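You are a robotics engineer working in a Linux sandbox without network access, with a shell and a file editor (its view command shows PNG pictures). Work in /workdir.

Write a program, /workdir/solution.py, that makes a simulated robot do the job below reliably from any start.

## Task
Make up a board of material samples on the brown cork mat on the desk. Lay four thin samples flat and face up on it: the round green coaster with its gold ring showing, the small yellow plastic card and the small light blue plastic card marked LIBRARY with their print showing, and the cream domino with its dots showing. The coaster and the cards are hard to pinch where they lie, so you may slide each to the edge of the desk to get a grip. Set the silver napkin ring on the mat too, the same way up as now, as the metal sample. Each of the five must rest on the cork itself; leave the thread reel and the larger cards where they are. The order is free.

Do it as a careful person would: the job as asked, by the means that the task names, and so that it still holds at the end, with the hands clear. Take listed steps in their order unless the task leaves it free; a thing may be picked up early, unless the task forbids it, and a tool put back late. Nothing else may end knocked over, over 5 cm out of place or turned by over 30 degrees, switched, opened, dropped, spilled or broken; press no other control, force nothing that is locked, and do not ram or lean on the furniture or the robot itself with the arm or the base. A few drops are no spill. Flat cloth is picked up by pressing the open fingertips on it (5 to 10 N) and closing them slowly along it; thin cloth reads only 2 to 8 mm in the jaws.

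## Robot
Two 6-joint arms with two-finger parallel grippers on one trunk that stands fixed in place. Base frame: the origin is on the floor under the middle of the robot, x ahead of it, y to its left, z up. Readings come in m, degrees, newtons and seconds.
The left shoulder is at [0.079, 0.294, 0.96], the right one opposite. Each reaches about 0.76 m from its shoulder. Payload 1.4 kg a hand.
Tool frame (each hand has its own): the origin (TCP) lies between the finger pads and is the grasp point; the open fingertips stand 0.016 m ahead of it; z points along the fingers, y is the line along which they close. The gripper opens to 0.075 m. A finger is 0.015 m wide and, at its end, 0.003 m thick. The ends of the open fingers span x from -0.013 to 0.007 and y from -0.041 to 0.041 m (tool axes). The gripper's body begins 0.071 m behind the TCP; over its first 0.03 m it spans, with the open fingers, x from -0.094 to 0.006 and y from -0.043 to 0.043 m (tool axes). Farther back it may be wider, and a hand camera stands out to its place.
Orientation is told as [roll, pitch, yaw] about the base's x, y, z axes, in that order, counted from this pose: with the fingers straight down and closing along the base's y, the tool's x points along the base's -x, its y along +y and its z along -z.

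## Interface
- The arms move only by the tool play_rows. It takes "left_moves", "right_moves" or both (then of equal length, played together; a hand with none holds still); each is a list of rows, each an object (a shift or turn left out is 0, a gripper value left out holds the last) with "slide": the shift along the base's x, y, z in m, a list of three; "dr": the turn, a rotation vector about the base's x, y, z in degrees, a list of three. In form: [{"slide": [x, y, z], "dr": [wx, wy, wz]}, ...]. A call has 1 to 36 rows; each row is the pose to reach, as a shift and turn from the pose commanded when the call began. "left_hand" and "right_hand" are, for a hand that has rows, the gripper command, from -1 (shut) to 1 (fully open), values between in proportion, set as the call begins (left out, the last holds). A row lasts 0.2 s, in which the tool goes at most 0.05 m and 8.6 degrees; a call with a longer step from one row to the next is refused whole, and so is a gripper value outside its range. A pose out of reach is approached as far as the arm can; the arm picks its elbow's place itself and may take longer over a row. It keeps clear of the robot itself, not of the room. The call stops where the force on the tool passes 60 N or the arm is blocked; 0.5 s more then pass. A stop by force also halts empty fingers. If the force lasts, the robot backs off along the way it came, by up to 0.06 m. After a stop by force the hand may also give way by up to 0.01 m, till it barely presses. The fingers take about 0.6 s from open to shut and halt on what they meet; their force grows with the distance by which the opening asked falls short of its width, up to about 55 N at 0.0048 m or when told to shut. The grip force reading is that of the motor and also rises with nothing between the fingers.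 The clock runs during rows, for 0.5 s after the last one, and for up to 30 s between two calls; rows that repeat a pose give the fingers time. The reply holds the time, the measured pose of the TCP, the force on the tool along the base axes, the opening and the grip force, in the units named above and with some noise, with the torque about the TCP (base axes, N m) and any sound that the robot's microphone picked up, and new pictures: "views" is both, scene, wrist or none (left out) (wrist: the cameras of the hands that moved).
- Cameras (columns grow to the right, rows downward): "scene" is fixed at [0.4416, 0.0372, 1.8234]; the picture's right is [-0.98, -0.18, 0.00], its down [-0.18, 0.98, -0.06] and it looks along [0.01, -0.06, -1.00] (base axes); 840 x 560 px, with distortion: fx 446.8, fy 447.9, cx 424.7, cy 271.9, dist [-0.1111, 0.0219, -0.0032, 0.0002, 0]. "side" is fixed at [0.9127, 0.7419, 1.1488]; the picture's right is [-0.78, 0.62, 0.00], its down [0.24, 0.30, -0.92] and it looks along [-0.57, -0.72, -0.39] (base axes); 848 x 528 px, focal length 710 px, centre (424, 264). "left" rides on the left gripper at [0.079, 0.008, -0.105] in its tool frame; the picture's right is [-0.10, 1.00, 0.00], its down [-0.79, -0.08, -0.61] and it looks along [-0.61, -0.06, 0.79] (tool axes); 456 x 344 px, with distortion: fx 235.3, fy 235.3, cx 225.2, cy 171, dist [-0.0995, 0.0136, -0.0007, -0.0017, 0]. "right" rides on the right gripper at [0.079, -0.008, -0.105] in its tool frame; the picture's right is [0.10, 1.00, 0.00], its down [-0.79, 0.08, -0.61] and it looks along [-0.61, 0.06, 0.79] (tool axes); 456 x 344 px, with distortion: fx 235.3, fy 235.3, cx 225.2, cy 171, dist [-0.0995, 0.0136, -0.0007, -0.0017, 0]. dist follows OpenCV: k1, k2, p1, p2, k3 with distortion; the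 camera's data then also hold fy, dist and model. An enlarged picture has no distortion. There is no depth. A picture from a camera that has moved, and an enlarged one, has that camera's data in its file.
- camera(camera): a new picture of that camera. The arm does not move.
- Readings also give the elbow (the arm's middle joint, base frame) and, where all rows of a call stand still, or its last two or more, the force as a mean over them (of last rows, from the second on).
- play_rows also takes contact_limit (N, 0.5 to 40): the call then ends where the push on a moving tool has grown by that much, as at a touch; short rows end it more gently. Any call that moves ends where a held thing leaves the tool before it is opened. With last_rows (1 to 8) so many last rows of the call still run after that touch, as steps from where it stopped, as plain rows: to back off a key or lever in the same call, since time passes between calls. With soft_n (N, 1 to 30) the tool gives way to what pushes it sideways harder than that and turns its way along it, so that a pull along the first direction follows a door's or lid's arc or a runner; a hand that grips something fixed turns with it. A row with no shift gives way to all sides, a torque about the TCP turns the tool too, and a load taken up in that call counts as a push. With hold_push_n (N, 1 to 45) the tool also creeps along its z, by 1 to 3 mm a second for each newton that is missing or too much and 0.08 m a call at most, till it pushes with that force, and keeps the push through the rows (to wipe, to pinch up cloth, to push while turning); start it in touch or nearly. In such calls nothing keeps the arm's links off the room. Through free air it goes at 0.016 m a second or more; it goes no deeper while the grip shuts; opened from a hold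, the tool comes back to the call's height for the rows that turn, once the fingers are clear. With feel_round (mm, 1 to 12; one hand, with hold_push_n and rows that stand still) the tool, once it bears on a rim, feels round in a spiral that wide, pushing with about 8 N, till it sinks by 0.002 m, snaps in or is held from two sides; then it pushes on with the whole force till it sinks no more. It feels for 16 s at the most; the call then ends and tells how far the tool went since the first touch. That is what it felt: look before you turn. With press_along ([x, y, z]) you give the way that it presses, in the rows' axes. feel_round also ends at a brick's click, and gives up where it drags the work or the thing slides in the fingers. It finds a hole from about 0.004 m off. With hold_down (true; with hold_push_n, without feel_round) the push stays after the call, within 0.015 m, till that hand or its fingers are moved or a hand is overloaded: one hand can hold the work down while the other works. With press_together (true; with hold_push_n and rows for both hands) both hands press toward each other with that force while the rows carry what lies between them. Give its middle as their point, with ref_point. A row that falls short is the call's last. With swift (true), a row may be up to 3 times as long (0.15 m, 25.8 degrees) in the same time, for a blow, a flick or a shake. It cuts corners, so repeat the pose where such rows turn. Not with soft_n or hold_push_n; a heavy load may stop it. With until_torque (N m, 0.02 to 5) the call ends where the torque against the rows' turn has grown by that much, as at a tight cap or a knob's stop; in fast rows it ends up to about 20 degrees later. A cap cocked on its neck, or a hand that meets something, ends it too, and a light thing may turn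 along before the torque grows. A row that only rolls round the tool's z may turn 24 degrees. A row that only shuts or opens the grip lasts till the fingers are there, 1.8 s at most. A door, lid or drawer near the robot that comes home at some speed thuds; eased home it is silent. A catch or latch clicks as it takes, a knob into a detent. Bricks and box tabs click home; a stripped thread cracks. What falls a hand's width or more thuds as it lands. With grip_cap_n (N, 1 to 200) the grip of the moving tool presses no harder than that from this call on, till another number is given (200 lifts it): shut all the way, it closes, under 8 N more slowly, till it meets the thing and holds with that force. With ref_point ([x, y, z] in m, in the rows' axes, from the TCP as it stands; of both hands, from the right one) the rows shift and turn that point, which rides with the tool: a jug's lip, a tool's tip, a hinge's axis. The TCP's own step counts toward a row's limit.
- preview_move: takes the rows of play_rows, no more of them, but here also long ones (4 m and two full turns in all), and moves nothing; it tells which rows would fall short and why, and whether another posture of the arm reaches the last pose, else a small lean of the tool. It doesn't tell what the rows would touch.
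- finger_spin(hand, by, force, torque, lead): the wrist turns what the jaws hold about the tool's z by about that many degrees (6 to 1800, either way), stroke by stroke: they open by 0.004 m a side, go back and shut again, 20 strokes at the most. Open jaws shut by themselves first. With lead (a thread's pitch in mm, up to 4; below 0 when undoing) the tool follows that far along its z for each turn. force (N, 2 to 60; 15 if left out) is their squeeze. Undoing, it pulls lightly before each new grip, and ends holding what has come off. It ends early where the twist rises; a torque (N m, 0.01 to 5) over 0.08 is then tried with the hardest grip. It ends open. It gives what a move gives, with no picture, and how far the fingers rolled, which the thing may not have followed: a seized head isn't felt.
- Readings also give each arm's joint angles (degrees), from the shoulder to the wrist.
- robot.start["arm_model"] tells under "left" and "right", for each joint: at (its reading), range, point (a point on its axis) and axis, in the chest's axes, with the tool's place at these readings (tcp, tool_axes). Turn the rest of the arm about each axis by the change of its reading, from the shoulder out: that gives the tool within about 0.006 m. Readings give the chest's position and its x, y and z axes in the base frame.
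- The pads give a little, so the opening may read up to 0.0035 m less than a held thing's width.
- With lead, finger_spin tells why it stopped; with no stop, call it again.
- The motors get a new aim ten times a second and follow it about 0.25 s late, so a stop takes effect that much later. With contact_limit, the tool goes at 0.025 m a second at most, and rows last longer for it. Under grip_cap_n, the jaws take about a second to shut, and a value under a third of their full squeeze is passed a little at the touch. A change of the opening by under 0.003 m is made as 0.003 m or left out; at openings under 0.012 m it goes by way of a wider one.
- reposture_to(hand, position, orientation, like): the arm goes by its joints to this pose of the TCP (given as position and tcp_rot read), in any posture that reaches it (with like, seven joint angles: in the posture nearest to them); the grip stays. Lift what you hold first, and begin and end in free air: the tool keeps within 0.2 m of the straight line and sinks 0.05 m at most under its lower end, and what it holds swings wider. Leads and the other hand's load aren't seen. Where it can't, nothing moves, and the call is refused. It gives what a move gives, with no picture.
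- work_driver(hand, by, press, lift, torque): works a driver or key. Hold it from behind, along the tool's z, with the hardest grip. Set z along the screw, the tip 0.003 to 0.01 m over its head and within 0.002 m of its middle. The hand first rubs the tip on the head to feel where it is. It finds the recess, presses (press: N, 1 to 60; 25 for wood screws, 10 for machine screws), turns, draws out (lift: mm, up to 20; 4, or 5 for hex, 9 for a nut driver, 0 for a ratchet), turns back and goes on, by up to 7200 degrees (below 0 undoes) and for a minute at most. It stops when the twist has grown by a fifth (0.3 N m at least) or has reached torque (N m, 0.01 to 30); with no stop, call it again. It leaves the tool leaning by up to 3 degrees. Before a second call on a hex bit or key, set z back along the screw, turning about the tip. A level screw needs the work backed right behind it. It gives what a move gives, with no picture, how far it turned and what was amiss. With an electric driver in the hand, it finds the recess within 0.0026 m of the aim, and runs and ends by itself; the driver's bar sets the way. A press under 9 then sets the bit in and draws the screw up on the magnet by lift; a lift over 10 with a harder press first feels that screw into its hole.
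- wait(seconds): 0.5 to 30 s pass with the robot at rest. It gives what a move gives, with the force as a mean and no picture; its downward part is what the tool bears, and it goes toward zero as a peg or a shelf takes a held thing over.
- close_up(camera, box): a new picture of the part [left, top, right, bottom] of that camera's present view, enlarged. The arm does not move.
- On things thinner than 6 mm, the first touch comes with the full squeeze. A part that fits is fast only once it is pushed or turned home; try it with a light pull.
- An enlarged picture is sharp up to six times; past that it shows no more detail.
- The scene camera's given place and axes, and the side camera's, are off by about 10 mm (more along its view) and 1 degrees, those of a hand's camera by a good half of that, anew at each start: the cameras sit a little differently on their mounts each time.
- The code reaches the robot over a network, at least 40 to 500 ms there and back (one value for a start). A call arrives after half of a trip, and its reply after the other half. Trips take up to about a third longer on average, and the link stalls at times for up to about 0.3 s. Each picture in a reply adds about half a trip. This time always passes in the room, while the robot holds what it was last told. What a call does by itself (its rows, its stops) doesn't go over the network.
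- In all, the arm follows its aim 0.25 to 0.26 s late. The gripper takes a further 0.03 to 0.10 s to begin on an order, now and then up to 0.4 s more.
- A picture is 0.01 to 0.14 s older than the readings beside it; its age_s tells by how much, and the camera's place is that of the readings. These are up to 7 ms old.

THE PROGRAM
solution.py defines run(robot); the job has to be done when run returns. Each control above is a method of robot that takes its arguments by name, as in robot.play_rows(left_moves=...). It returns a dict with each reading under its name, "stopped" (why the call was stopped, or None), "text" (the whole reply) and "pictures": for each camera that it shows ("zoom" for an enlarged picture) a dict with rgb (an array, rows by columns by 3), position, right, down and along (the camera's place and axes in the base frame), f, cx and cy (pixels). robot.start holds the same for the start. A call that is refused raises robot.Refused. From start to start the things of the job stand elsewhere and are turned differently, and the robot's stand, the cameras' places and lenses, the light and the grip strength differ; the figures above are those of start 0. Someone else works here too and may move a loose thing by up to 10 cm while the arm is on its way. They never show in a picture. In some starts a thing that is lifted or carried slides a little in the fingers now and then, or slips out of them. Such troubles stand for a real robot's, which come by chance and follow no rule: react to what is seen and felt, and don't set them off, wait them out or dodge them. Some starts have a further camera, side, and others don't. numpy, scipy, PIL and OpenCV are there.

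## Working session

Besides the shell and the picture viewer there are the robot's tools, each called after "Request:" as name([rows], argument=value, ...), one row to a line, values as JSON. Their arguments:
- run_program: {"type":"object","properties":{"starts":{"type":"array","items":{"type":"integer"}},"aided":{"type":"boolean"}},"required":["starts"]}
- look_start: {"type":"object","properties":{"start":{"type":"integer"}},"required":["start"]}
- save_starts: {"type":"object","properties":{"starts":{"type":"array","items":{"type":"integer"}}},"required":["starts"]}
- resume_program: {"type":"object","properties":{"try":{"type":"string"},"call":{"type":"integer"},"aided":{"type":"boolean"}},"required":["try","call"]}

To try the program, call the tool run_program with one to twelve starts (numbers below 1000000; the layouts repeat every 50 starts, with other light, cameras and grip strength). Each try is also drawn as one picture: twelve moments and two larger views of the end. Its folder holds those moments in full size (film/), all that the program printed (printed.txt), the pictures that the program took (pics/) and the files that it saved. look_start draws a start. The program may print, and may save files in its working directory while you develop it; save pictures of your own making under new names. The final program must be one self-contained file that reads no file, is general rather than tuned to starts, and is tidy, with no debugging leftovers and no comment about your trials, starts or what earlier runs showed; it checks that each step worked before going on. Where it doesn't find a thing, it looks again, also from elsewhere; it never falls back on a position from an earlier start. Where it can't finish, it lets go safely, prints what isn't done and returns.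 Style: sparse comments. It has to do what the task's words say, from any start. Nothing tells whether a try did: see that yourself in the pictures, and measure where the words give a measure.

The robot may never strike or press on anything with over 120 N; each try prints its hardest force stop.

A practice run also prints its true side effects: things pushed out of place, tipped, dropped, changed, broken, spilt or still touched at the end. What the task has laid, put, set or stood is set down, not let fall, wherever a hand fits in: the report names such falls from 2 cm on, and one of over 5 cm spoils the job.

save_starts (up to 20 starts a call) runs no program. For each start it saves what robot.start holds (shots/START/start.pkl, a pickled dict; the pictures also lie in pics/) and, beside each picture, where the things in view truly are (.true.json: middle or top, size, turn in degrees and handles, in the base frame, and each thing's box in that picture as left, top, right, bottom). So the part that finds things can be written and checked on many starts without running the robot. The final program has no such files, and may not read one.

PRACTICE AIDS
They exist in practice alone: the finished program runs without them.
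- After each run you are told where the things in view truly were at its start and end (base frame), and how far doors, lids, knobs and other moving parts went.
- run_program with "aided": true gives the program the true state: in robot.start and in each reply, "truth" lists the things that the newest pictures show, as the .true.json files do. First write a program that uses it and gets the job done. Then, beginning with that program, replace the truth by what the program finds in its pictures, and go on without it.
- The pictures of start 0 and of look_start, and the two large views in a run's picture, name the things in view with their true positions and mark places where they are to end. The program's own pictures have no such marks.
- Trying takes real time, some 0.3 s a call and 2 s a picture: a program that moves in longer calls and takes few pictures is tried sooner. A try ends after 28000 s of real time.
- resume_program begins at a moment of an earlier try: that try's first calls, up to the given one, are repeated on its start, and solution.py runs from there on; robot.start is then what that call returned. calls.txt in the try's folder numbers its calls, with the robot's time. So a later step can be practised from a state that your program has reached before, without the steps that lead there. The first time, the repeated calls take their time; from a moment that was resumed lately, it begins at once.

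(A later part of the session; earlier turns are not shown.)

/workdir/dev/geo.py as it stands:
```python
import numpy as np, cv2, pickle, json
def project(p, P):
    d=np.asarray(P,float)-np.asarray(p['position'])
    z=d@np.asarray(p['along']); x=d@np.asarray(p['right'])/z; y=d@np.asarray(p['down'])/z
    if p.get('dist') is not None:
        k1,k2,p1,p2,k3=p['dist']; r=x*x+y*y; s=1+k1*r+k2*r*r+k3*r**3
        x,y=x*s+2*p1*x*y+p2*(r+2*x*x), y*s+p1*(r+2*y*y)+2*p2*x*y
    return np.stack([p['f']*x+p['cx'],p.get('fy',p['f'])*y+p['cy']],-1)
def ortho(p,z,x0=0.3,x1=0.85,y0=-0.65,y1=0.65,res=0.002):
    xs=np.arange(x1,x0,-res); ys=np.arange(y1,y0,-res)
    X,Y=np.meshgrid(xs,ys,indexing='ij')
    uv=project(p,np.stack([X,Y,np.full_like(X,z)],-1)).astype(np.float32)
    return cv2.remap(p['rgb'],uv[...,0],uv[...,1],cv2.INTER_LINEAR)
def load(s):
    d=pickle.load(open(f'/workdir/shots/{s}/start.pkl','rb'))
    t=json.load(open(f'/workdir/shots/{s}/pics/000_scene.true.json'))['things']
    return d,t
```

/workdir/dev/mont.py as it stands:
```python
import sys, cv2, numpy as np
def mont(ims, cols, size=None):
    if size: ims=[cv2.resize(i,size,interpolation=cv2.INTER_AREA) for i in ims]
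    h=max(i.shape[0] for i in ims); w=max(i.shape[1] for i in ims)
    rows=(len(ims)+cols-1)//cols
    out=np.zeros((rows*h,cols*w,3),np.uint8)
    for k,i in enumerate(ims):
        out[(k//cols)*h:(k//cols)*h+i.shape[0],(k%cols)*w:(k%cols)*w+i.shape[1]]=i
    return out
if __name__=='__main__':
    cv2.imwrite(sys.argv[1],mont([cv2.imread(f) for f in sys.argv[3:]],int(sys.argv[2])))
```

Request:
run_program(starts=[0,9,23,33], aided=true)

```text
start 0: the program ran to its end; ended at 222 s after 133 calls; force stops 0; side effects: none; picture: runs/004_start0/film.png
truly, at the start (base frame, m): coaster middle [0.555, -0.132, 0.739], turned 90.0 degrees; cork mat middle [0.533, 0.127, 0.739], turned -84.0 degrees; expired card middle [0.526, -0.356, 0.736], turned 12.0 degrees; expired card middle [0.462, 0.38, 0.736], turned 26.0 degrees; domino middle [0.706, -0.109, 0.74], turned 115.0 degrees; napkin ring middle [0.593, 0.345, 0.75], turned 139.0 degrees
truly, at the end (base frame, m): coaster middle [0.555, -0.132, 0.739], turned 90.0 degrees; cork mat middle [0.533, 0.127, 0.739], turned -84.0 degrees; expired card middle [0.526, -0.356, 0.736], turned 12.0 degrees; expired card middle [0.462, 0.38, 0.736], turned 26.0 degrees; domino middle [0.706, -0.109, 0.74], turned 115.0 degrees; napkin ring middle [0.593, 0.345, 0.75], turned 139.0 degrees
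truly, parts that move: battery tester test button slides from 0 (shut) to 2 (open) mm: -0 at the start, -0 to -0 on the way, -0 at the end; label printer power button slides from 0 (shut) to 2 (open) mm: -0 at the start, -0 to -0 on the way, -0 at the end; label printer z key slides from 0 (shut) to 2 (open) mm: -0 at the start, -0 to -0 on the way, -0 at the end; label printer x key slides from 0 (shut) to 2 (open) mm: -0 at the start, -0 to -0 on the way, -0 at the end; label printer a key slides from 0 (shut) to 2 (open) mm: -0 at the start, -0 to -0 on the way, -0 at the end; label printer c key slides from 0 (shut) to 2 (open) mm: -0 at the start, -0 to -0 on the way, -0 at the end; label printer clear button slides from 0 (shut) to 2 (open) mm: -0 at the start, -0 to -0 on the way, -0 at the end; label printer s key slides from 0 (shut) to 2 (open) mm: -0 at the start, -0 to -0 on the way, -0 at the end
 -0.1454  0.8434] err [-1.8 -2.8  1.9] [ 0.2  0.5 -0. ] F [-5.1, -3.1, 0.4] w 0.075 0.0
 r [ 0.4903 -0.1239  0.8904] err [-0.4  0.8 -4.1] [-0.4  0.8 -0.3] F [7.8, 3.4, 0.5] w 0.075 0.1
 r [ 0.4146 -0.0737  0.853 ] err [1.7 1.5 1.9] [ 0.9  0.2 -0.1] F [0.8, 0.2, 2.3] w 0.075 0.1
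 r [ 0.4965 -0.1031  0.8649] err [0.3 0.4 2.3] [-0.2 -0.6  0.4] F [-7.8, -4.3, -1.5] w 0.075 0.1
 r [ 0.549  -0.0998  0.8893] err [-2.8  0.8  1.7] [-0.3  0.4 -0.3] F [0.6, 0.7, -0.7] w 0.075 0.0
 r [0.4309 0.0492 0.8844] err [1.8 1.  5.7] [ 1.1 -0.1 -0.1] F [1.6, 1.6, 2.3] w 0.075 0.0
 r [ 0.5797 -0.0734  0.8592] err [-0.8  1.3  4.5] [-0.1 -0.8  0.4] F [-1.4, 0.5, 0.9] w 0.075 0.0
 r [0.4463 0.0916 0.8582] err [-1.1 -2.2 -6.7] [-0.4  0.3 -0.6] F [-5.6, -8.4, -2.2] w 0.075 0.1
 r [ 0.4192 -0.0362  0.885 ] err [-0.5  1.9 -3.7] [-0.5  0.4  0.5] F [3.2, 2.7, -0.1] w 0.075 0.0
 r [0.4468 0.0234 0.8949] err [ 1.6 -0.2  4.5] [ 0.8 -0.4 -0.5] F [-0.2, -0.6, 0.2] w 0.075 0.0
 r [ 0.5218 -0.1551  0.9038] err [1.  0.9 5.4] [ 0.2 -1.2 -0.4] F [0.0, 1.4, 2.7] w 0.075 0.0
 r [0.4558 0.0495 0.8746] err [ 0.7 -2.1 -7.7] [-0.4  1.  -0.3] F [3.2, 3.0, -2.2] w 0.075 0.0
 r [ 0.5394 -0.0247  0.8631] err [1.1 1.5 3.9] [-0.  -0.6  0.7] F [-3.4, -0.7, -0.8] w 0.075 0.0
 r [ 0.5145 -0.0517  0.8775] err [-1.3  0.7 -7.4] [-0.4  0.4 -0.3] F [10.5, 6.9, 0.6] w 0.075 0.1
 r [ 0.3779 -0.0873  0.8793] err [-0.8  1.2 -3.2] [-0.4  0.3  0.2] F [2.4, 0.4, -0.2] w 0.075 0.1
 r [0.4684 0.0063 0.8832] err [0.1 0.7 3.7] [ 0.4 -0.1  0.3] F [6.7, 6.1, 2.1] w 0.075 0.0
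 r [ 0.4592 -0.1635  0.8978] err [-0.8 -1.4 -4.4] [-0.3  0.8 -0.4] F [1.6, 1.1, -1.4] w 0.075 0.2
 r [ 0.4623 -0.119   0.8532] err [-0.1 -0.1 -4.7] [ 0.2  0.7 -0.2] F [0.0, -0.5, -1.0] w 0.075 0.0
 r [ 0.5162 -0.1703  0.8782] err [-1.3 -1.3  1.7] [-0.4 -0.6  0.4] F [-2.3, -0.3, -0.9] w 0.075 0.0
 r [0.5373 0.0595 0.8703] err [ 1.6 -0.1  4.5] [ 0.3 -0.2  0.3] F [-11.9, -9.5, -1.7] w 0.075 0.0
 r [0.417  0.0067 0.8828] err [-0.1 -0.1 -6.2] [-1.   0.3  0.1] F [1.3, 1.8, -0.7] w 0.075 0.1
 r [0.4431 0.1179 0.864 ] err [1.6 0.3 5.1] [ 0.6 -0.1 -0.2] F [-4.4, -5.0, -0.7] w 0.075 0.1
 r [0.4547 0.0233 0.8545] err [-1.2  2.3  2.2] [ 0.5 -0.1  0.9] F [-3.5, -2.3, -0.6] w 0.075 0.0
 r [ 0.3861 -0.0651  0.8692] err [-1.4  1.1 -3.1] [-0.6  0.6  0.8] F [2.4, 2.2, -1.3] w 0.075 0.1
 r [0.435  0.0961 0.9088] err [1.5 1.  4. ] [ 0.9 -0.  -0.5] F [-4.7, -5.6, -1.2] w 0.075 0.1
 r [ 0.5035 -0.0752  0.8814] err [ 0.1 -0.2 -7.1] [-0.5  0.6 -0.1] F [-2.4, -0.7, -0.8] w 0.075 0.1

start 9: the program ran to its end; ended at 235 s after 133 calls; force stops 0; side effects: none; picture: runs/004_start9/film.png
truly, at the start (base frame, m): coaster middle [0.485, -0.171, 0.739], turned -135.0 degrees; cork mat middle [0.55, 0.077, 0.739], turned 94.0 degrees; expired card middle [0.549, -0.315, 0.736], turned 29.0 degrees; expired card middle [0.494, 0.375, 0.736], turned 132.0 degrees; domino middle [0.67, -0.118, 0.74], turned -97.0 degrees; napkin ring middle [0.538, 0.276, 0.75], turned 157.0 degrees; thread reel middle [0.64, -0.318, 0.758], turned 177.0 degrees
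truly, at the end (base frame, m): coaster middle [0.485, -0.171, 0.739], turned -135.0 degrees; cork mat middle [0.55, 0.077, 0.739], turned 94.0 degrees; expired card middle [0.549, -0.315, 0.736], turned 29.0 degrees; expired card middle [0.494, 0.375, 0.736], turned 132.0 degrees; domino middle [0.67, -0.118, 0.74], turned -97.0 degrees; napkin ring middle [0.538, 0.276, 0.75], turned 157.0 degrees
truly, parts that move: battery tester test button slides from 0 (shut) to 2 (open) mm: -0 at the start, -0 to -0 on the way, -0 at the end; label printer power button slides from 0 (shut) to 2 (open) mm: -0 at the start, -0 to -0 on the way, -0 at the end; label printer z key slides from 0 (shut) to 2 (open) mm: -0 at the start, -0 to -0 on the way, -0 at the end; label printer a key slides from 0 (shut) to 2 (open) mm: -0 at the start, -0 to -0 on the way, -0 at the end; label printer x key slides from 0 (shut) to 2 (open) mm: -0 at the start, -0 to -0 on the way, -0 at the end; laminator power switch turns from 0 (shut) to 20 (open) degrees: -0 at the start, -0 to -0 on the way, -0 at the end; label printer clear button slides from 0 (shut) to 2 (open) mm: -0 at the start, -0 to -0 on the way, -0 at the end; label printer c key slides from 0 (shut) to 2 (open) mm: -0 at the start, -0 to -0 on the way, -0 at the end
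] [-0.3  0.2 -0.8] F [-4.6, -1.0, 0.2] w 0.075 0.0
 r [ 0.4838 -0.0669  0.8477] err [-0.1 -0.6 -5.3] [-0.2  0.5  0.4] F [5.5, 1.7, -0.5] w 0.075 0.0
 r [ 0.496  -0.1621  0.8791] err [ 0.7  1.7 -2.8] [0.  0.5 0.2] F [2.6, 1.6, -0.6] w 0.075 0.1
 r [ 0.6181 -0.0114  0.8575] err [ 2.4 -0.3  5.6] [-0.  -1.   0.1] F [-10.3, -4.6, -0.8] w 0.075 0.0
 r [ 0.5959 -0.1209  0.8472] err [-1.6  3.8 -7.5] [-0.2  1.   0.8] F [5.2, 2.5, -0.4] w 0.075 0.1
 r [ 0.4536 -0.1685  0.8648] err [ 0.3 -2.2 -3.5] [ 0.   0.6 -0.7] F [4.6, 1.9, -2.5] w 0.075 0.0
 r [ 0.4893 -0.1038  0.8595] err [ 0.2 -0.2  1.8] [ 0.1 -0.3  0.3] F [-3.7, -1.7, -0.5] w 0.075 0.0
 r [ 0.5082 -0.1936  0.8802] err [-2.9  1.5 -6.2] [-0.4  0.9  0.1] F [5.1, 2.6, -1.1] w 0.075 0.1
 r [ 0.4444 -0.0485  0.8725] err [ 1.  -0.2 -2.4] [ 0.1  0.4 -0.1] F [1.9, -0.5, -5.1] w 0.075 0.1
 r [ 0.5283 -0.2028  0.914 ] err [-0.3  2.6  0.9] [-0.  -0.2  0.6] F [-4.3, -1.6, -1.6] w 0.075 0.1
 r [ 0.5137 -0.1641  0.8851] err [-2.2 -0.6  3.1] [ 0.3 -0.4  0.3] F [-7.9, -2.9, -1.5] w 0.075 0.0
 r [0.4592 0.0171 0.8481] err [ 1.7 -2.2 -5.6] [-0.8  0.5 -0.2] F [1.3, -1.0, -0.7] w 0.075 0.0
 r [ 0.6086 -0.1803  0.849 ] err [-1.2  0.5  4.6] [ 0.1 -0.5 -0.4] F [-7.0, -0.1, -0.2] w 0.075 0.1
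 r [ 0.5419 -0.1314  0.8706] err [ 0.3 -1.8  2.9] [ 0.6 -0.2  0.3] F [-6.6, -3.9, -1.7] w 0.075 0.1
 r [ 0.479  -0.1044  0.868 ] err [ 1.  -2.8 -4.5] [-0.1  0.9 -0.7] F [3.9, 1.0, -2.6] w 0.075 0.1
 r [ 0.4762 -0.1308  0.8915] err [-2.7  1.3  1.4] [ 0.2 -0.3  0.7] F [-8.5, -1.9, -0.7] w 0.075 0.1
 r [0.4513 0.0422 0.9085] err [ 0.8 -2.9  3.7] [ 0.3 -0.   0.3] F [3.9, 3.1, 1.8] w 0.075 0.1
 r [ 0.4955 -0.025   0.8727] err [-0.4  0.8 -5.9] [-0.2  0.8 -0.2] F [1.9, 1.7, -1.6] w 0.075 0.0
 r [ 0.5185 -0.1243  0.8889] err [-1.9  0.7  0.4] [-0.2 -0.3  0.3] F [2.2, 2.0, 0.0] w 0.075 0.1
 r [ 0.5406 -0.0599  0.8872] err [ 0.9 -1.7  4.8] [ 0.5 -0.2  0.2] F [0.7, 0.1, 0.2] w 0.075 0.1
 r [ 0.4505 -0.0594  0.8685] err [ 1.7  0.9 -5.4] [-0.2  0.7  0. ] F [2.8, 2.3, -1.3] w 0.075 0.1
 r [ 0.4709 -0.1932  0.9082] err [0.1 0.4 0.3] [-0.3 -0.5  0.3] F [-1.4, -0.2, -0.6] w 0.075 0.3
 r [ 0.5169 -0.1089  0.8673] err [ 0.8 -2.5 -4.7] [-0.4  0.8 -0.8] F [5.3, 1.0, -0.5] w 0.075 0.1
 r [ 0.4048 -0.0785  0.8685] err [ 0.7 -0.5 -3.2] [-0.6  0.4  0.1] F [2.4, 1.9, -0.9] w 0.075 0.0
 r [ 0.5461 -0.1793  0.8782] err [0.6 2.4 3.7] [ 0.3 -0.7 -0.2] F [4.6, 1.4, 1.3] w 0.075 0.0
 r [ 0.5004 -0.1365  0.8788] err [-0.8 -1.3 -4.7] [-0.3  0.8 -0. ] F [6.4, 2.1, 0.2] w 0.075 0.0

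start 23: the program ran to its end; ended at 230 s after 133 calls; force stops 0; side effects: none; picture: runs/004_start23/film.png
truly, at the start (base frame, m): coaster middle [0.528, -0.103, 0.74], turned 106.0 degrees; cork mat middle [0.519, 0.165, 0.741], turned 179.0 degrees; expired card middle [0.571, -0.278, 0.738], turned -56.0 degrees; expired card middle [0.501, 0.482, 0.738], turned -112.0 degrees; domino middle [0.631, -0.097, 0.741], turned 69.0 degrees; napkin ring middle [0.52, 0.332, 0.751], turned 169.0 degrees
truly, at the end (base frame, m): coaster middle [0.528, -0.103, 0.74], turned 106.0 degrees; cork mat middle [0.519, 0.165, 0.741], turned 179.0 degrees; expired card middle [0.571, -0.278, 0.738], turned -56.0 degrees; expired card middle [0.501, 0.482, 0.738], turned -112.0 degrees; domino middle [0.631, -0.097, 0.741], turned 69.0 degrees; napkin ring middle [0.52, 0.332, 0.751], turned 169.0 degrees
truly, parts that move: battery tester test button slides from 0 (shut) to 2 (open) mm: -0 at the start, -0 to -0 on the way, -0 at the end; label printer power button slides from 0 (shut) to 2 (open) mm: -0 at the start, -0 to -0 on the way, -0 at the end; label printer z key slides from 0 (shut) to 2 (open) mm: -0 at the start, -0 to -0 on the way, -0 at the end; label printer x key slides from 0 (shut) to 2 (open) mm: -0 at the start, -0 to -0 on the way, -0 at the end; label printer a key slides from 0 (shut) to 2 (open) mm: -0 at the start, -0 to -0 on the way, -0 at the end; label printer c key slides from 0 (shut) to 2 (open) mm: -0 at the start, -0 to -0 on the way, -0 at the end; label printer clear button slides from 0 (shut) to 2 (open) mm: -0 at the start, -0 to -0 on the way, -0 at the end; label printer s key slides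 from 0 (shut) to 2 (open) mm: -0 at the start, -0 to -0 on the way, -0 at the end
.1  0.2] F [-1.8, -1.5, -0.2] w 0.0751 0.1
 r [ 0.4762 -0.0872  0.8898] err [-0.5 -0.5 -4.7] [-0.5  0.9 -0.5] F [0.4, 0.8, -1.0] w 0.0751 0.0
 r [ 0.4002 -0.0358  0.8534] err [1.3 1.4 2.3] [ 0.8  0.  -0.1] F [0.0, -1.0, 2.0] w 0.0751 0.0
 r [ 0.4814 -0.065   0.8662] err [-0.9  0.5  3.6] [-0.1 -0.5  0.7] F [-2.1, -0.9, 0.4] w 0.0751 0.0
 r [ 0.5365 -0.0629  0.8834] err [-1.3 -0.3 -4.2] [-0.5  0.7 -0.4] F [1.0, 1.0, -1.4] w 0.0751 0.0
 r [0.4163 0.0858 0.8823] err [ 1.2 -0.4  3.6] [ 0.7  0.4 -0.2] F [-0.8, -2.6, 1.6] w 0.0751 0.2
 r [ 0.5655 -0.0363  0.859 ] err [-0.9  0.4  4.3] [-0.2 -0.3  0.3] F [-6.3, -5.0, -0.6] w 0.0751 0.2
 r [0.4343 0.13   0.8686] err [ 0.9 -1.8  3.7] [ 0.1 -0.2 -0.8] F [-6.5, -8.1, -2.1] w 0.0751 0.0
 r [0.4039 0.0012 0.8845] err [-1.8  1.3 -4.2] [-0.5  0.4  0.5] F [2.8, 2.4, -1.3] w 0.0751 0.0
 r [0.4317 0.0601 0.893 ] err [ 0.5 -1.5  2.6] [ 0.7 -0.2 -0.6] F [-3.0, -4.9, -1.8] w 0.0751 0.1
 r [ 0.5073 -0.1175  0.9002] err [0.5 0.5 1.8] [-0.1 -0.8 -0. ] F [0.7, 0.6, 0.8] w 0.0751 0.0
 r [0.4428 0.0888 0.8759] err [ 1.7 -0.8 -6.4] [-0.3  0.8 -0.4] F [3.2, 2.8, -2.7] w 0.0751 0.0
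 r [ 0.5004 -0.0131  0.8886] err [-1.3  1.3  3.8] [-0.  -0.5  0.5] F [-6.0, -4.2, -1.0] w 0.0751 0.0
 r [ 0.4283 -0.0796  0.9064] err [-2.1  0.2 -6.7] [-0.9  1.1 -0.3] F [7.1, 3.8, -0.2] w 0.0751 0.0
 r [0.3825 0.0443 0.8748] err [ 1.1 -0.   3.1] [ 0.8  0.3 -0. ] F [-0.9, -4.2, 3.0] w 0.0751 0.0
 r [ 0.5974 -0.1277  0.8618] err [-0.3  0.7  4. ] [-0.1 -0.6  0.3] F [1.3, 0.5, 0.0] w 0.0751 0.1
 r [ 0.5061 -0.1313  0.872 ] err [ 2.6 -0.3 -4.5] [-0.   0.4  0.2] F [9.2, 2.6, -0.4] w 0.0751 0.0
 r [0.4122 0.0584 0.8561] err [ 1.9 -2.  -5.4] [-1.   0.4 -0. ] F [2.9, 2.7, -0.7] w 0.0751 0.1
 r [ 0.5772 -0.0913  0.8485] err [-1.6  1.5  4. ] [ 0.  -0.3 -0.2] F [-3.2, -0.2, 0.0] w 0.0751 0.1
 r [ 0.5114 -0.0421  0.8713] err [ 0.8 -0.4  3.6] [ 0.5 -0.4  0.1] F [-3.7, -2.9, -0.1] w 0.0751 0.1
 r [ 0.4472 -0.0151  0.8675] err [ 0.2 -1.5 -5. ] [-0.2  0.8 -0.5] F [2.6, 2.4, -1.2] w 0.0751 0.1
 r [ 0.4462 -0.044   0.8909] err [-1.7  0.2  0.8] [-0.  -0.4  0.5] F [-3.9, -2.2, -1.1] w 0.0751 0.1
 r [0.4191 0.1329 0.9091] err [-0.3 -0.2  4.3] [0.5 0.1 0.2] F [3.1, 3.4, 2.7] w 0.0751 0.0
 r [ 0.3874 -0.0279  0.8848] err [-0.6 -0.1 -3.8] [-0.4  0.4 -0.3] F [1.2, 3.8, -1.9] w 0.0751 0.1
 r [ 0.578  -0.071   0.8693] err [-0.1  1.7  4.9] [-0.1 -0.5  0.4] F [-7.3, -3.8, -2.0] w 0.0751 0.1
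 r [ 0.5186 -0.0992  0.8711] err [-0.8  1.1 -6.6] [-0.6  0.5 -0.3] F [10.2, 5.0, 1.3] w 0.0751 0.3

start 33: the program ran to its end; ended at 271 s after 133 calls; force stops 0; side effects: none; picture: runs/004_start33/film.png
truly, at the start (base frame, m): coaster middle [0.561, -0.193, 0.737], turned -177.0 degrees; cork mat middle [0.51, 0.189, 0.737], turned 101.0 degrees; expired card middle [0.586, -0.307, 0.734], turned 75.0 degrees; expired card middle [0.447, 0.412, 0.734], turned -113.0 degrees; domino middle [0.674, -0.16, 0.738], turned 134.0 degrees; napkin ring middle [0.604, 0.386, 0.748], turned -45.0 degrees; rechargeable battery middle [0.704, 0.344, 0.758], turned -86.0 degrees; rechargeable battery middle [0.701, 0.394, 0.758], turned -86.0 degrees; rechargeable battery middle [0.749, 0.347, 0.758], turned -86.0 degrees; mobile phone middle [0.769, 0.228, 0.738], turned -86.0 degrees; rechargeable battery middle [0.746, 0.397, 0.758], turned -86.0 degrees; blunt pencil middle [0.788, 0.109, 0.737], turned -172.0 degrees
truly, at the end (base frame, m): coaster middle [0.561, -0.193, 0.737], turned -177.0 degrees; cork mat middle [0.51, 0.189, 0.737], turned 101.0 degrees; expired card middle [0.586, -0.307, 0.734], turned 75.0 degrees; expired card middle [0.447, 0.412, 0.734], turned -113.0 degrees; domino middle [0.674, -0.16, 0.738], turned 134.0 degrees; napkin ring middle [0.604, 0.386, 0.748], turned -45.0 degrees
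truly, parts that move: battery tester test button slides from 0 (shut) to 2 (open) mm: -0 at the start, -0 to -0 on the way, -0 at the end; label printer power button slides from 0 (shut) to 2 (open) mm: -0 at the start, -0 to -0 on the way, -0 at the end; label printer z key slides from 0 (shut) to 2 (open) mm: -0 at the start, -0 to -0 on the way, -0 at the end; laminator power switch turns from 0 (shut) to 20 (open) degrees: -0 at the start, -0 to -0 on the way, -0 at the end; label printer a key slides from 0 (shut) to 2 (open) mm: -0 at the start, -0 to -0 on the way, -0 at the end; label printer clear button slides from 0 (shut) to 2 (open) mm: -0 at the start, -0 to -0 on the way, -0 at the end; label printer print button slides from 0 (shut) to 2 (open) mm: -0 at the start, -0 to -0 on the way, -0 at the end; label printer c key slides from 0 (shut) to 2 (open) mm: -0 at the start, -0 to -0 on the way, -0 at the end
1 -0. ] F [-4.5, -4.2, 0.2] w 0.0749 0.1
 r [ 0.5417 -0.0669  0.9095] err [-1.4 -0.3  3.6] [ 0.2 -0.9 -0.1] F [-10.2, -5.3, -1.7] w 0.0749 0.0
 r [0.4356 0.0877 0.8454] err [-0.5 -1.  -7.6] [-0.9  0.7  0.2] F [3.6, 3.0, -1.3] w 0.0749 0.1
 r [ 0.4377 -0.0193  0.8874] err [-1.2  0.8 -2.7] [-0.2 -0.1 -0. ] F [-3.2, -2.0, -1.3] w 0.0749 0.1
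 r [0.4118 0.1577 0.911 ] err [1.4 0.7 6.2] [0.7 0.2 0.1] F [-8.4, -14.0, -3.3] w 0.0749 0.1
 r [ 0.3779 -0.0041  0.885 ] err [-1.1 -0.3 -3.6] [-0.7  0.7 -0.3] F [2.2, 4.0, -1.9] w 0.0749 0.1
 r [ 0.5691 -0.0453  0.8698] err [0.  3.4 5.4] [ 0.1 -0.6  0.6] F [-4.5, -1.8, -0.2] w 0.0749 0.0
 r [ 0.5087 -0.0763  0.8711] err [-1.7  0.1 -6.6] [-0.6  0.8 -0.3] F [-3.2, -1.0, -2.2] w 0.0749 0.0
 r [ 0.4517 -0.0365  0.8502] err [-0.6 -0.8 -5.2] [-0.4  0.8  0.3] F [2.9, 1.6, -2.2] w 0.0749 0.1
 r [ 0.527  -0.0742  0.908 ] err [-1.4  0.9  2. ] [ 0.1 -0.6 -0.2] F [-6.0, -2.1, -1.2] w 0.0749 0.1
 r [ 0.5136 -0.0716  0.8576] err [-0.1 -1.7  5.2] [ 0.6 -0.4  0.1] F [-9.4, -5.5, -0.8] w 0.0749 0.0
 r [0.416  0.0391 0.86  ] err [ 0.2 -0.1 -6.5] [-0.4  1.  -0.2] F [3.8, 3.5, -1.9] w 0.0749 0.0
 r [ 0.6237 -0.1062  0.849 ] err [1.2 2.4 5.2] [-0.2 -0.8  0.3] F [-1.3, 0.2, 1.0] w 0.0749 0.0
 r [ 0.4936 -0.0682  0.9157] err [ 2.6 -0.  -6.6] [0.3 0.4 0.2] F [7.2, 2.9, 0.7] w 0.0749 0.2
 r [ 0.4304 -0.028   0.8796] err [-0.1 -0.9 -6.2] [-0.3  0.9 -0.5] F [0.6, 2.3, -1.2] w 0.0749 0.1
 r [0.4955 0.0514 0.8609] err [-0.4  1.5  4.7] [-0.1 -0.7  0.2] F [-6.0, -4.4, 0.6] w 0.0749 0.0
 r [ 0.417  -0.0355  0.923 ] err [-0.7  2.  -2.5] [-0.3  0.1  0.7] F [6.3, 4.5, 0.5] w 0.0749 0.1
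 r [ 0.4448 -0.0468  0.8827] err [ 0.1 -1.4 -4.7] [-0.3  0.6 -0.3] F [0.3, -0.9, 0.0] w 0.0749 0.0
 r [ 0.4734 -0.0961  0.8751] err [-1.4  1.2  2.5] [-0.1 -0.7  0.6] F [-10.4, -4.3, -1.4] w 0.0749 0.1
 r [0.4404 0.0513 0.8656] err [ 1.2 -3.1 -6.6] [-0.6  0.6 -0.7] F [0.6, -0.4, -1.3] w 0.0749 0.0
 r [ 0.3979 -0.0383  0.879 ] err [ 0.3  0.1 -4.4] [-0.3  0.7 -0.2] F [3.6, 3.9, -1.0] w 0.0749 0.0
 r [ 0.4858 -0.1081  0.9291] err [0.3 0.8 3.1] [-0.  -0.7  0.6] F [-6.4, -3.5, -1.0] w 0.0749 0.0
 r [0.4863 0.1051 0.9154] err [ 2.9 -1.9  4. ] [-0.  -0.5 -0.7] F [3.5, 2.4, 2.1] w 0.0749 0.0
 r [0.3912 0.0782 0.859 ] err [ 0.6 -1.3 -6.5] [-0.6  0.6  0.1] F [1.8, 1.2, -2.0] w 0.0749 0.0
 r [ 0.4943 -0.0152  0.9118] err [-1.7  3.6  3.9] [ 0.9 -0.3  0.1] F [-5.6, -3.1, -1.2] w 0.0749 0.1
 r [ 0.4396 -0.1008  0.8594] err [-2.7  1.7 -4.5] [-0.2  0.9  0.7] F [-0.2, 0.0, -0.4] w 0.0749 0.0
```

```bash
cd /workdir/dev; python3 -c "
import pickle,cv2,numpy as np
from mont import mont
np.set_printoptions(precision=2,suppress=True,linewidth=200)
ims=[]
for s in (0,9,23,33):
    L=pickle.load(open(f'../runs/004_start{s}/log.pkl','rb'))
    for a in ('left','right'):
        P=[l for l in L if l[0]=='pose' and l[1]==a]
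        E=np.array([np.array(l[3][a+'_joint angles'])[[0,1,3,4,5,6]]-np.degrees(l[3]['cmd']) for l in P]); Q=np.array([l[3]['cmd'] for l in P]); S=np.sign(np.diff(Q,axis=0)); E=E[1:]
        f=-(E*S).mean(0); r=E+S*f
        print(s,a,'play',f,'bias',r.mean(0),'sd',r.std(0))
        if s: ims+= [P[k][2]['rgb'][...,::-1] for k in (4,8)]
cv2.imwrite('../view/a.png',mont(ims,4))
"
```

```text
0 left play [0.25 0.67 0.34 0.22 0.43 0.27] bias [ 0.05  0.1  -0.09  0.15  0.05  0.06] sd [0.14 0.39 0.62 0.37 0.22 0.19]
0 right play [0.17 0.55 0.13 0.26 0.34 0.43] bias [-0.01  0.06  0.    0.04 -0.02 -0.02] sd [0.11 0.3  0.56 0.42 0.13 0.15]
9 left play [0.16 0.82 0.66 0.45 0.41 0.42] bias [ 0.01  0.01  0.2  -0.05  0.01  0.01] sd [0.11 0.37 0.76 0.53 0.17 0.13]
9 right play [0.18 0.72 0.54 0.38 0.28 0.35] bias [-0.02  0.05  0.1  -0.06 -0.02  0.  ] sd [0.1  0.27 0.37 0.26 0.13 0.12]
23 left play [0.15 0.59 0.46 0.32 0.23 0.36] bias [-0.01 -0.03  0.03  0.08 -0.    0.  ] sd [0.07 0.25 0.34 0.28 0.13 0.17]
23 right play [0.2  0.7  0.46 0.35 0.3  0.4 ] bias [ 0.    0.06  0.13  0.1  -0.    0.06] sd [0.07 0.17 0.26 0.28 0.19 0.13]
33 left play [0.16 0.65 0.57 0.33 0.35 0.34] bias [-0.   -0.1   0.21 -0.05  0.09 -0.02] sd [0.1  0.2  0.28 0.24 0.17 0.13]
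33 right play [0.23 0.68 0.33 0.4  0.31 0.32] bias [-0.02  0.06 -0.06  0.09 -0.04  0.01] sd [0.08 0.33 0.59 0.41 0.14 0.11]
```

View /workdir/view/a.png

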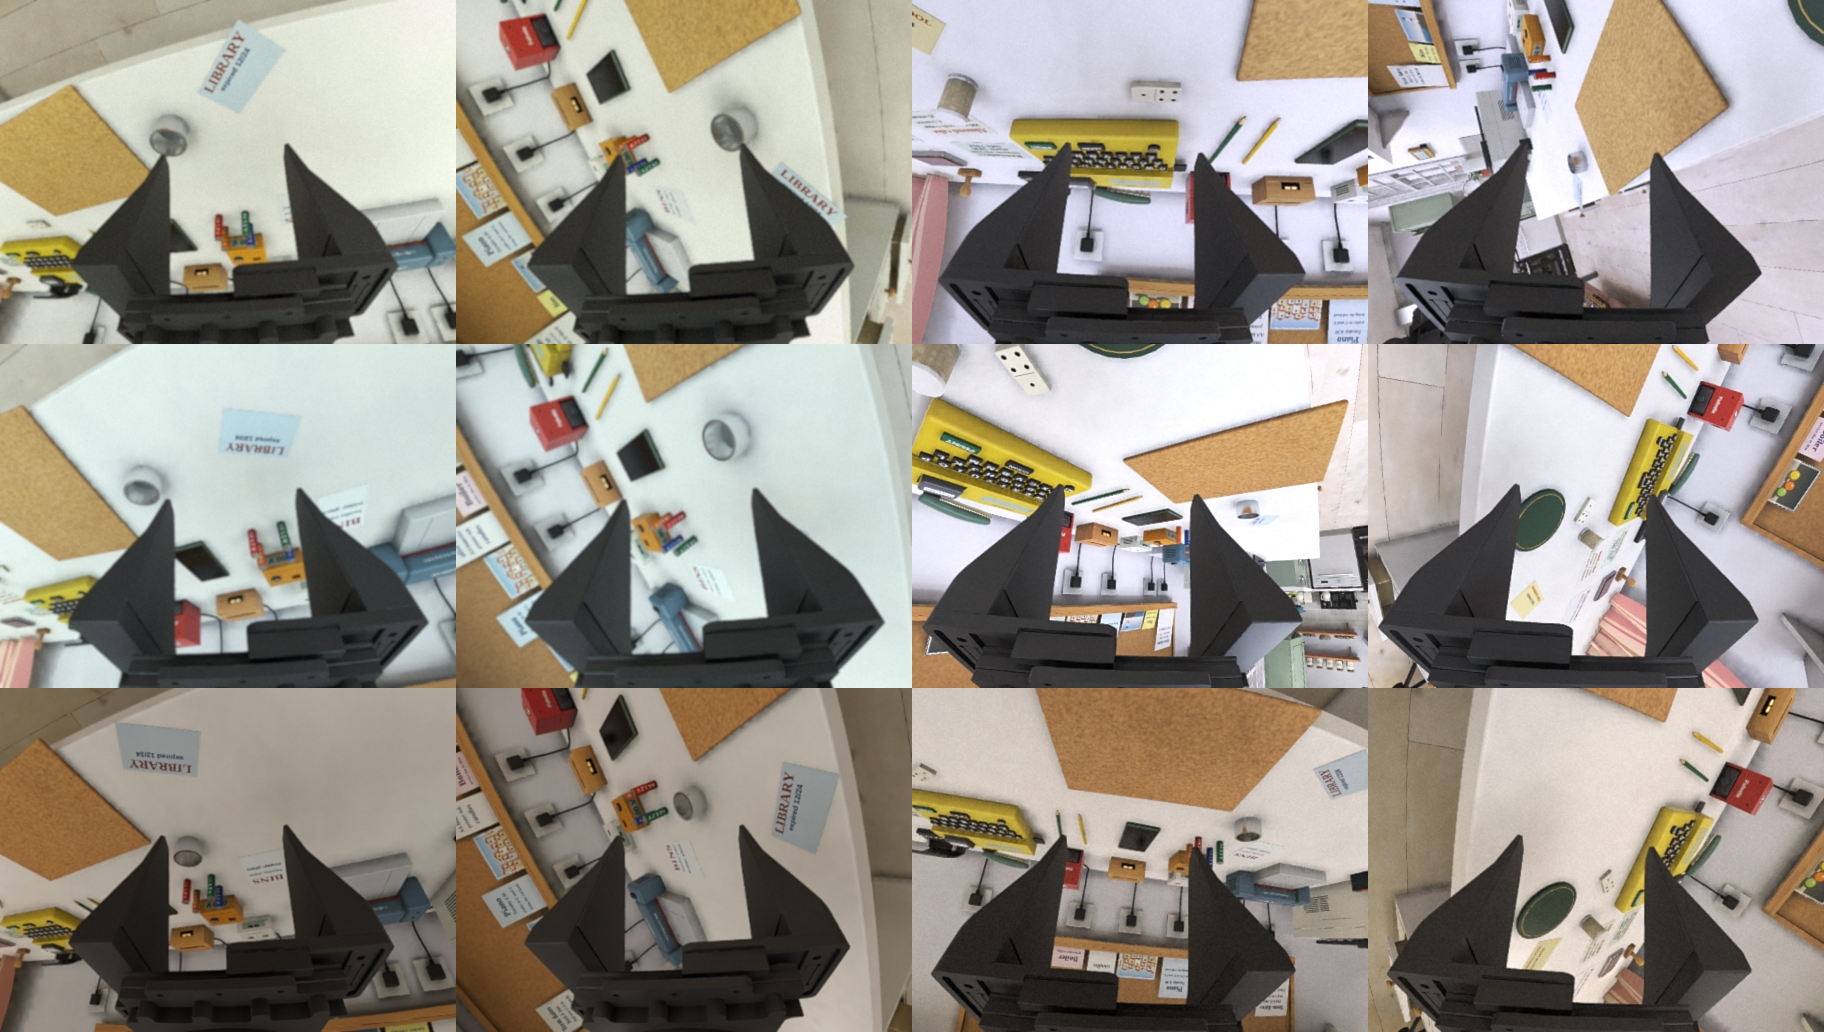

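```bash
cd /workdir/dev; python3 -c "
from geo import *
np.set_printoptions(precision=2,suppress=True,linewidth=200)
S={}
W=[]
for s in range(40):
  d,t=load(s)
  for cam in ('scene','side'):
    t=json.load(open(f'/workdir/shots/{s}/pics/000_{cam}.true.json'))['things']
    p=d['pictures'][cam]; o=ortho(p,0.735,0.5,0.7,-0.45,0.45,0.004).reshape(-1,3).astype(float); o=o[o.min(1)>np.percentile(o.min(1),50)]; w=np.median(o,0); W.append(w)
    for x in t:
        if x['name'][:4] not in 'coas cork expi domi napk': continue
        l,u,r,b=x['box']; cx,cy=(l+r)//2,(u+b)//2; h=max(1,min(r-l,b-u)//4)
        c=np.median(p['rgb'][cy-h:cy+h+1,cx-h:cx+h+1].reshape(-1,3),0); g=np.log((c+4)/(w+4))
        n=x['name']+('' if x['name'][0]!='e' else 'Y' if x['centre'][1]<0 else 'B')
        S.setdefault((n,cam),[]).append([g.mean(),g[0]-g[1],g[1]-g[2],g[0]-g[2]])
for k,v in sorted(S.items()):
    v=np.array(v); print(k,len(v),'min',np.nanmin(v,0),'med',np.nanmedian(v,0),'max',np.nanmax(v,0))
print(np.min(W,0),np.max(W,0))
"; python3 -c "
import pickle,cv2
from mont import mont
ims=[]
for s in (9,23,33):
    L=pickle.load(open(f'../runs/004_start{s}/log.pkl','rb'))
    M=[l[2]['rgb'][...,::-1] for l in L if l[0]=='map']; ims+=[M[1],M[3]]
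cv2.imwrite('../view/a.png',mont(ims,2))
"
```

```text
('coaster', 'scene') 40 min [-1.21 -0.27  0.02 -0.19] med [-1.   -0.2   0.08 -0.13] max [-0.8  -0.13  0.15 -0.04]
('coaster', 'side') 40 min [-1.24 -0.27  0.01 -0.17] med [-1.01 -0.19  0.11 -0.08] max [-0.69 -0.07  0.16  0.01]
('cork mat', 'scene') 40 min [-0.64  0.19  0.32  0.54] med [-0.52  0.25  0.42  0.66] max [-0.39  0.31  0.62  0.84]
('cork mat', 'side') 40 min [-0.68  0.21  0.33  0.56] med [-0.55  0.25  0.42  0.67] max [-0.41  0.31  0.52  0.82]
('domino', 'scene') 40 min [-0.13  0.    0.01  0.01] med [-0.01  0.01  0.05  0.06] max [0.07 0.03 0.07 0.08]
('domino', 'side') 40 min [-0.69 -0.01 -0.01 -0.01] med [-0.03  0.01  0.05  0.06] max [0.12 0.03 0.12 0.13]
('expired cardB', 'scene') 40 min [-0.16 -0.09 -0.07 -0.15] med [-0.05 -0.07 -0.05 -0.12] max [ 0.08 -0.04 -0.02 -0.07]
('expired cardB', 'side') 40 min [-0.15 -0.11 -0.08 -0.18] med [-0.05 -0.08 -0.06 -0.13] max [0.07 0.   0.   0.  ]
('expired cardY', 'scene') 40 min [-0.24  0.02  0.18  0.22] med [-0.12  0.04  0.22  0.26] max [0.01 0.07 0.31 0.34]
('expired cardY', 'side') 40 min [-0.22  0.    0.16  0.21] med [-0.13  0.04  0.23  0.28] max [-0.    0.06  0.3   0.35]
('napkin ring', 'scene') 40 min [-1.09 -0.06 -0.07 -0.13] med [-0.9  -0.02 -0.01 -0.03] max [-0.7   0.01  0.02  0.03]
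('napkin ring', 'side') 40 min [-0.82 -0.04 -0.04 -0.07] med [-0.28 -0.01 -0.01 -0.01] max [-0.07  0.1   0.09  0.19]
[170. 171. 165.] [255. 255. 255.]
```

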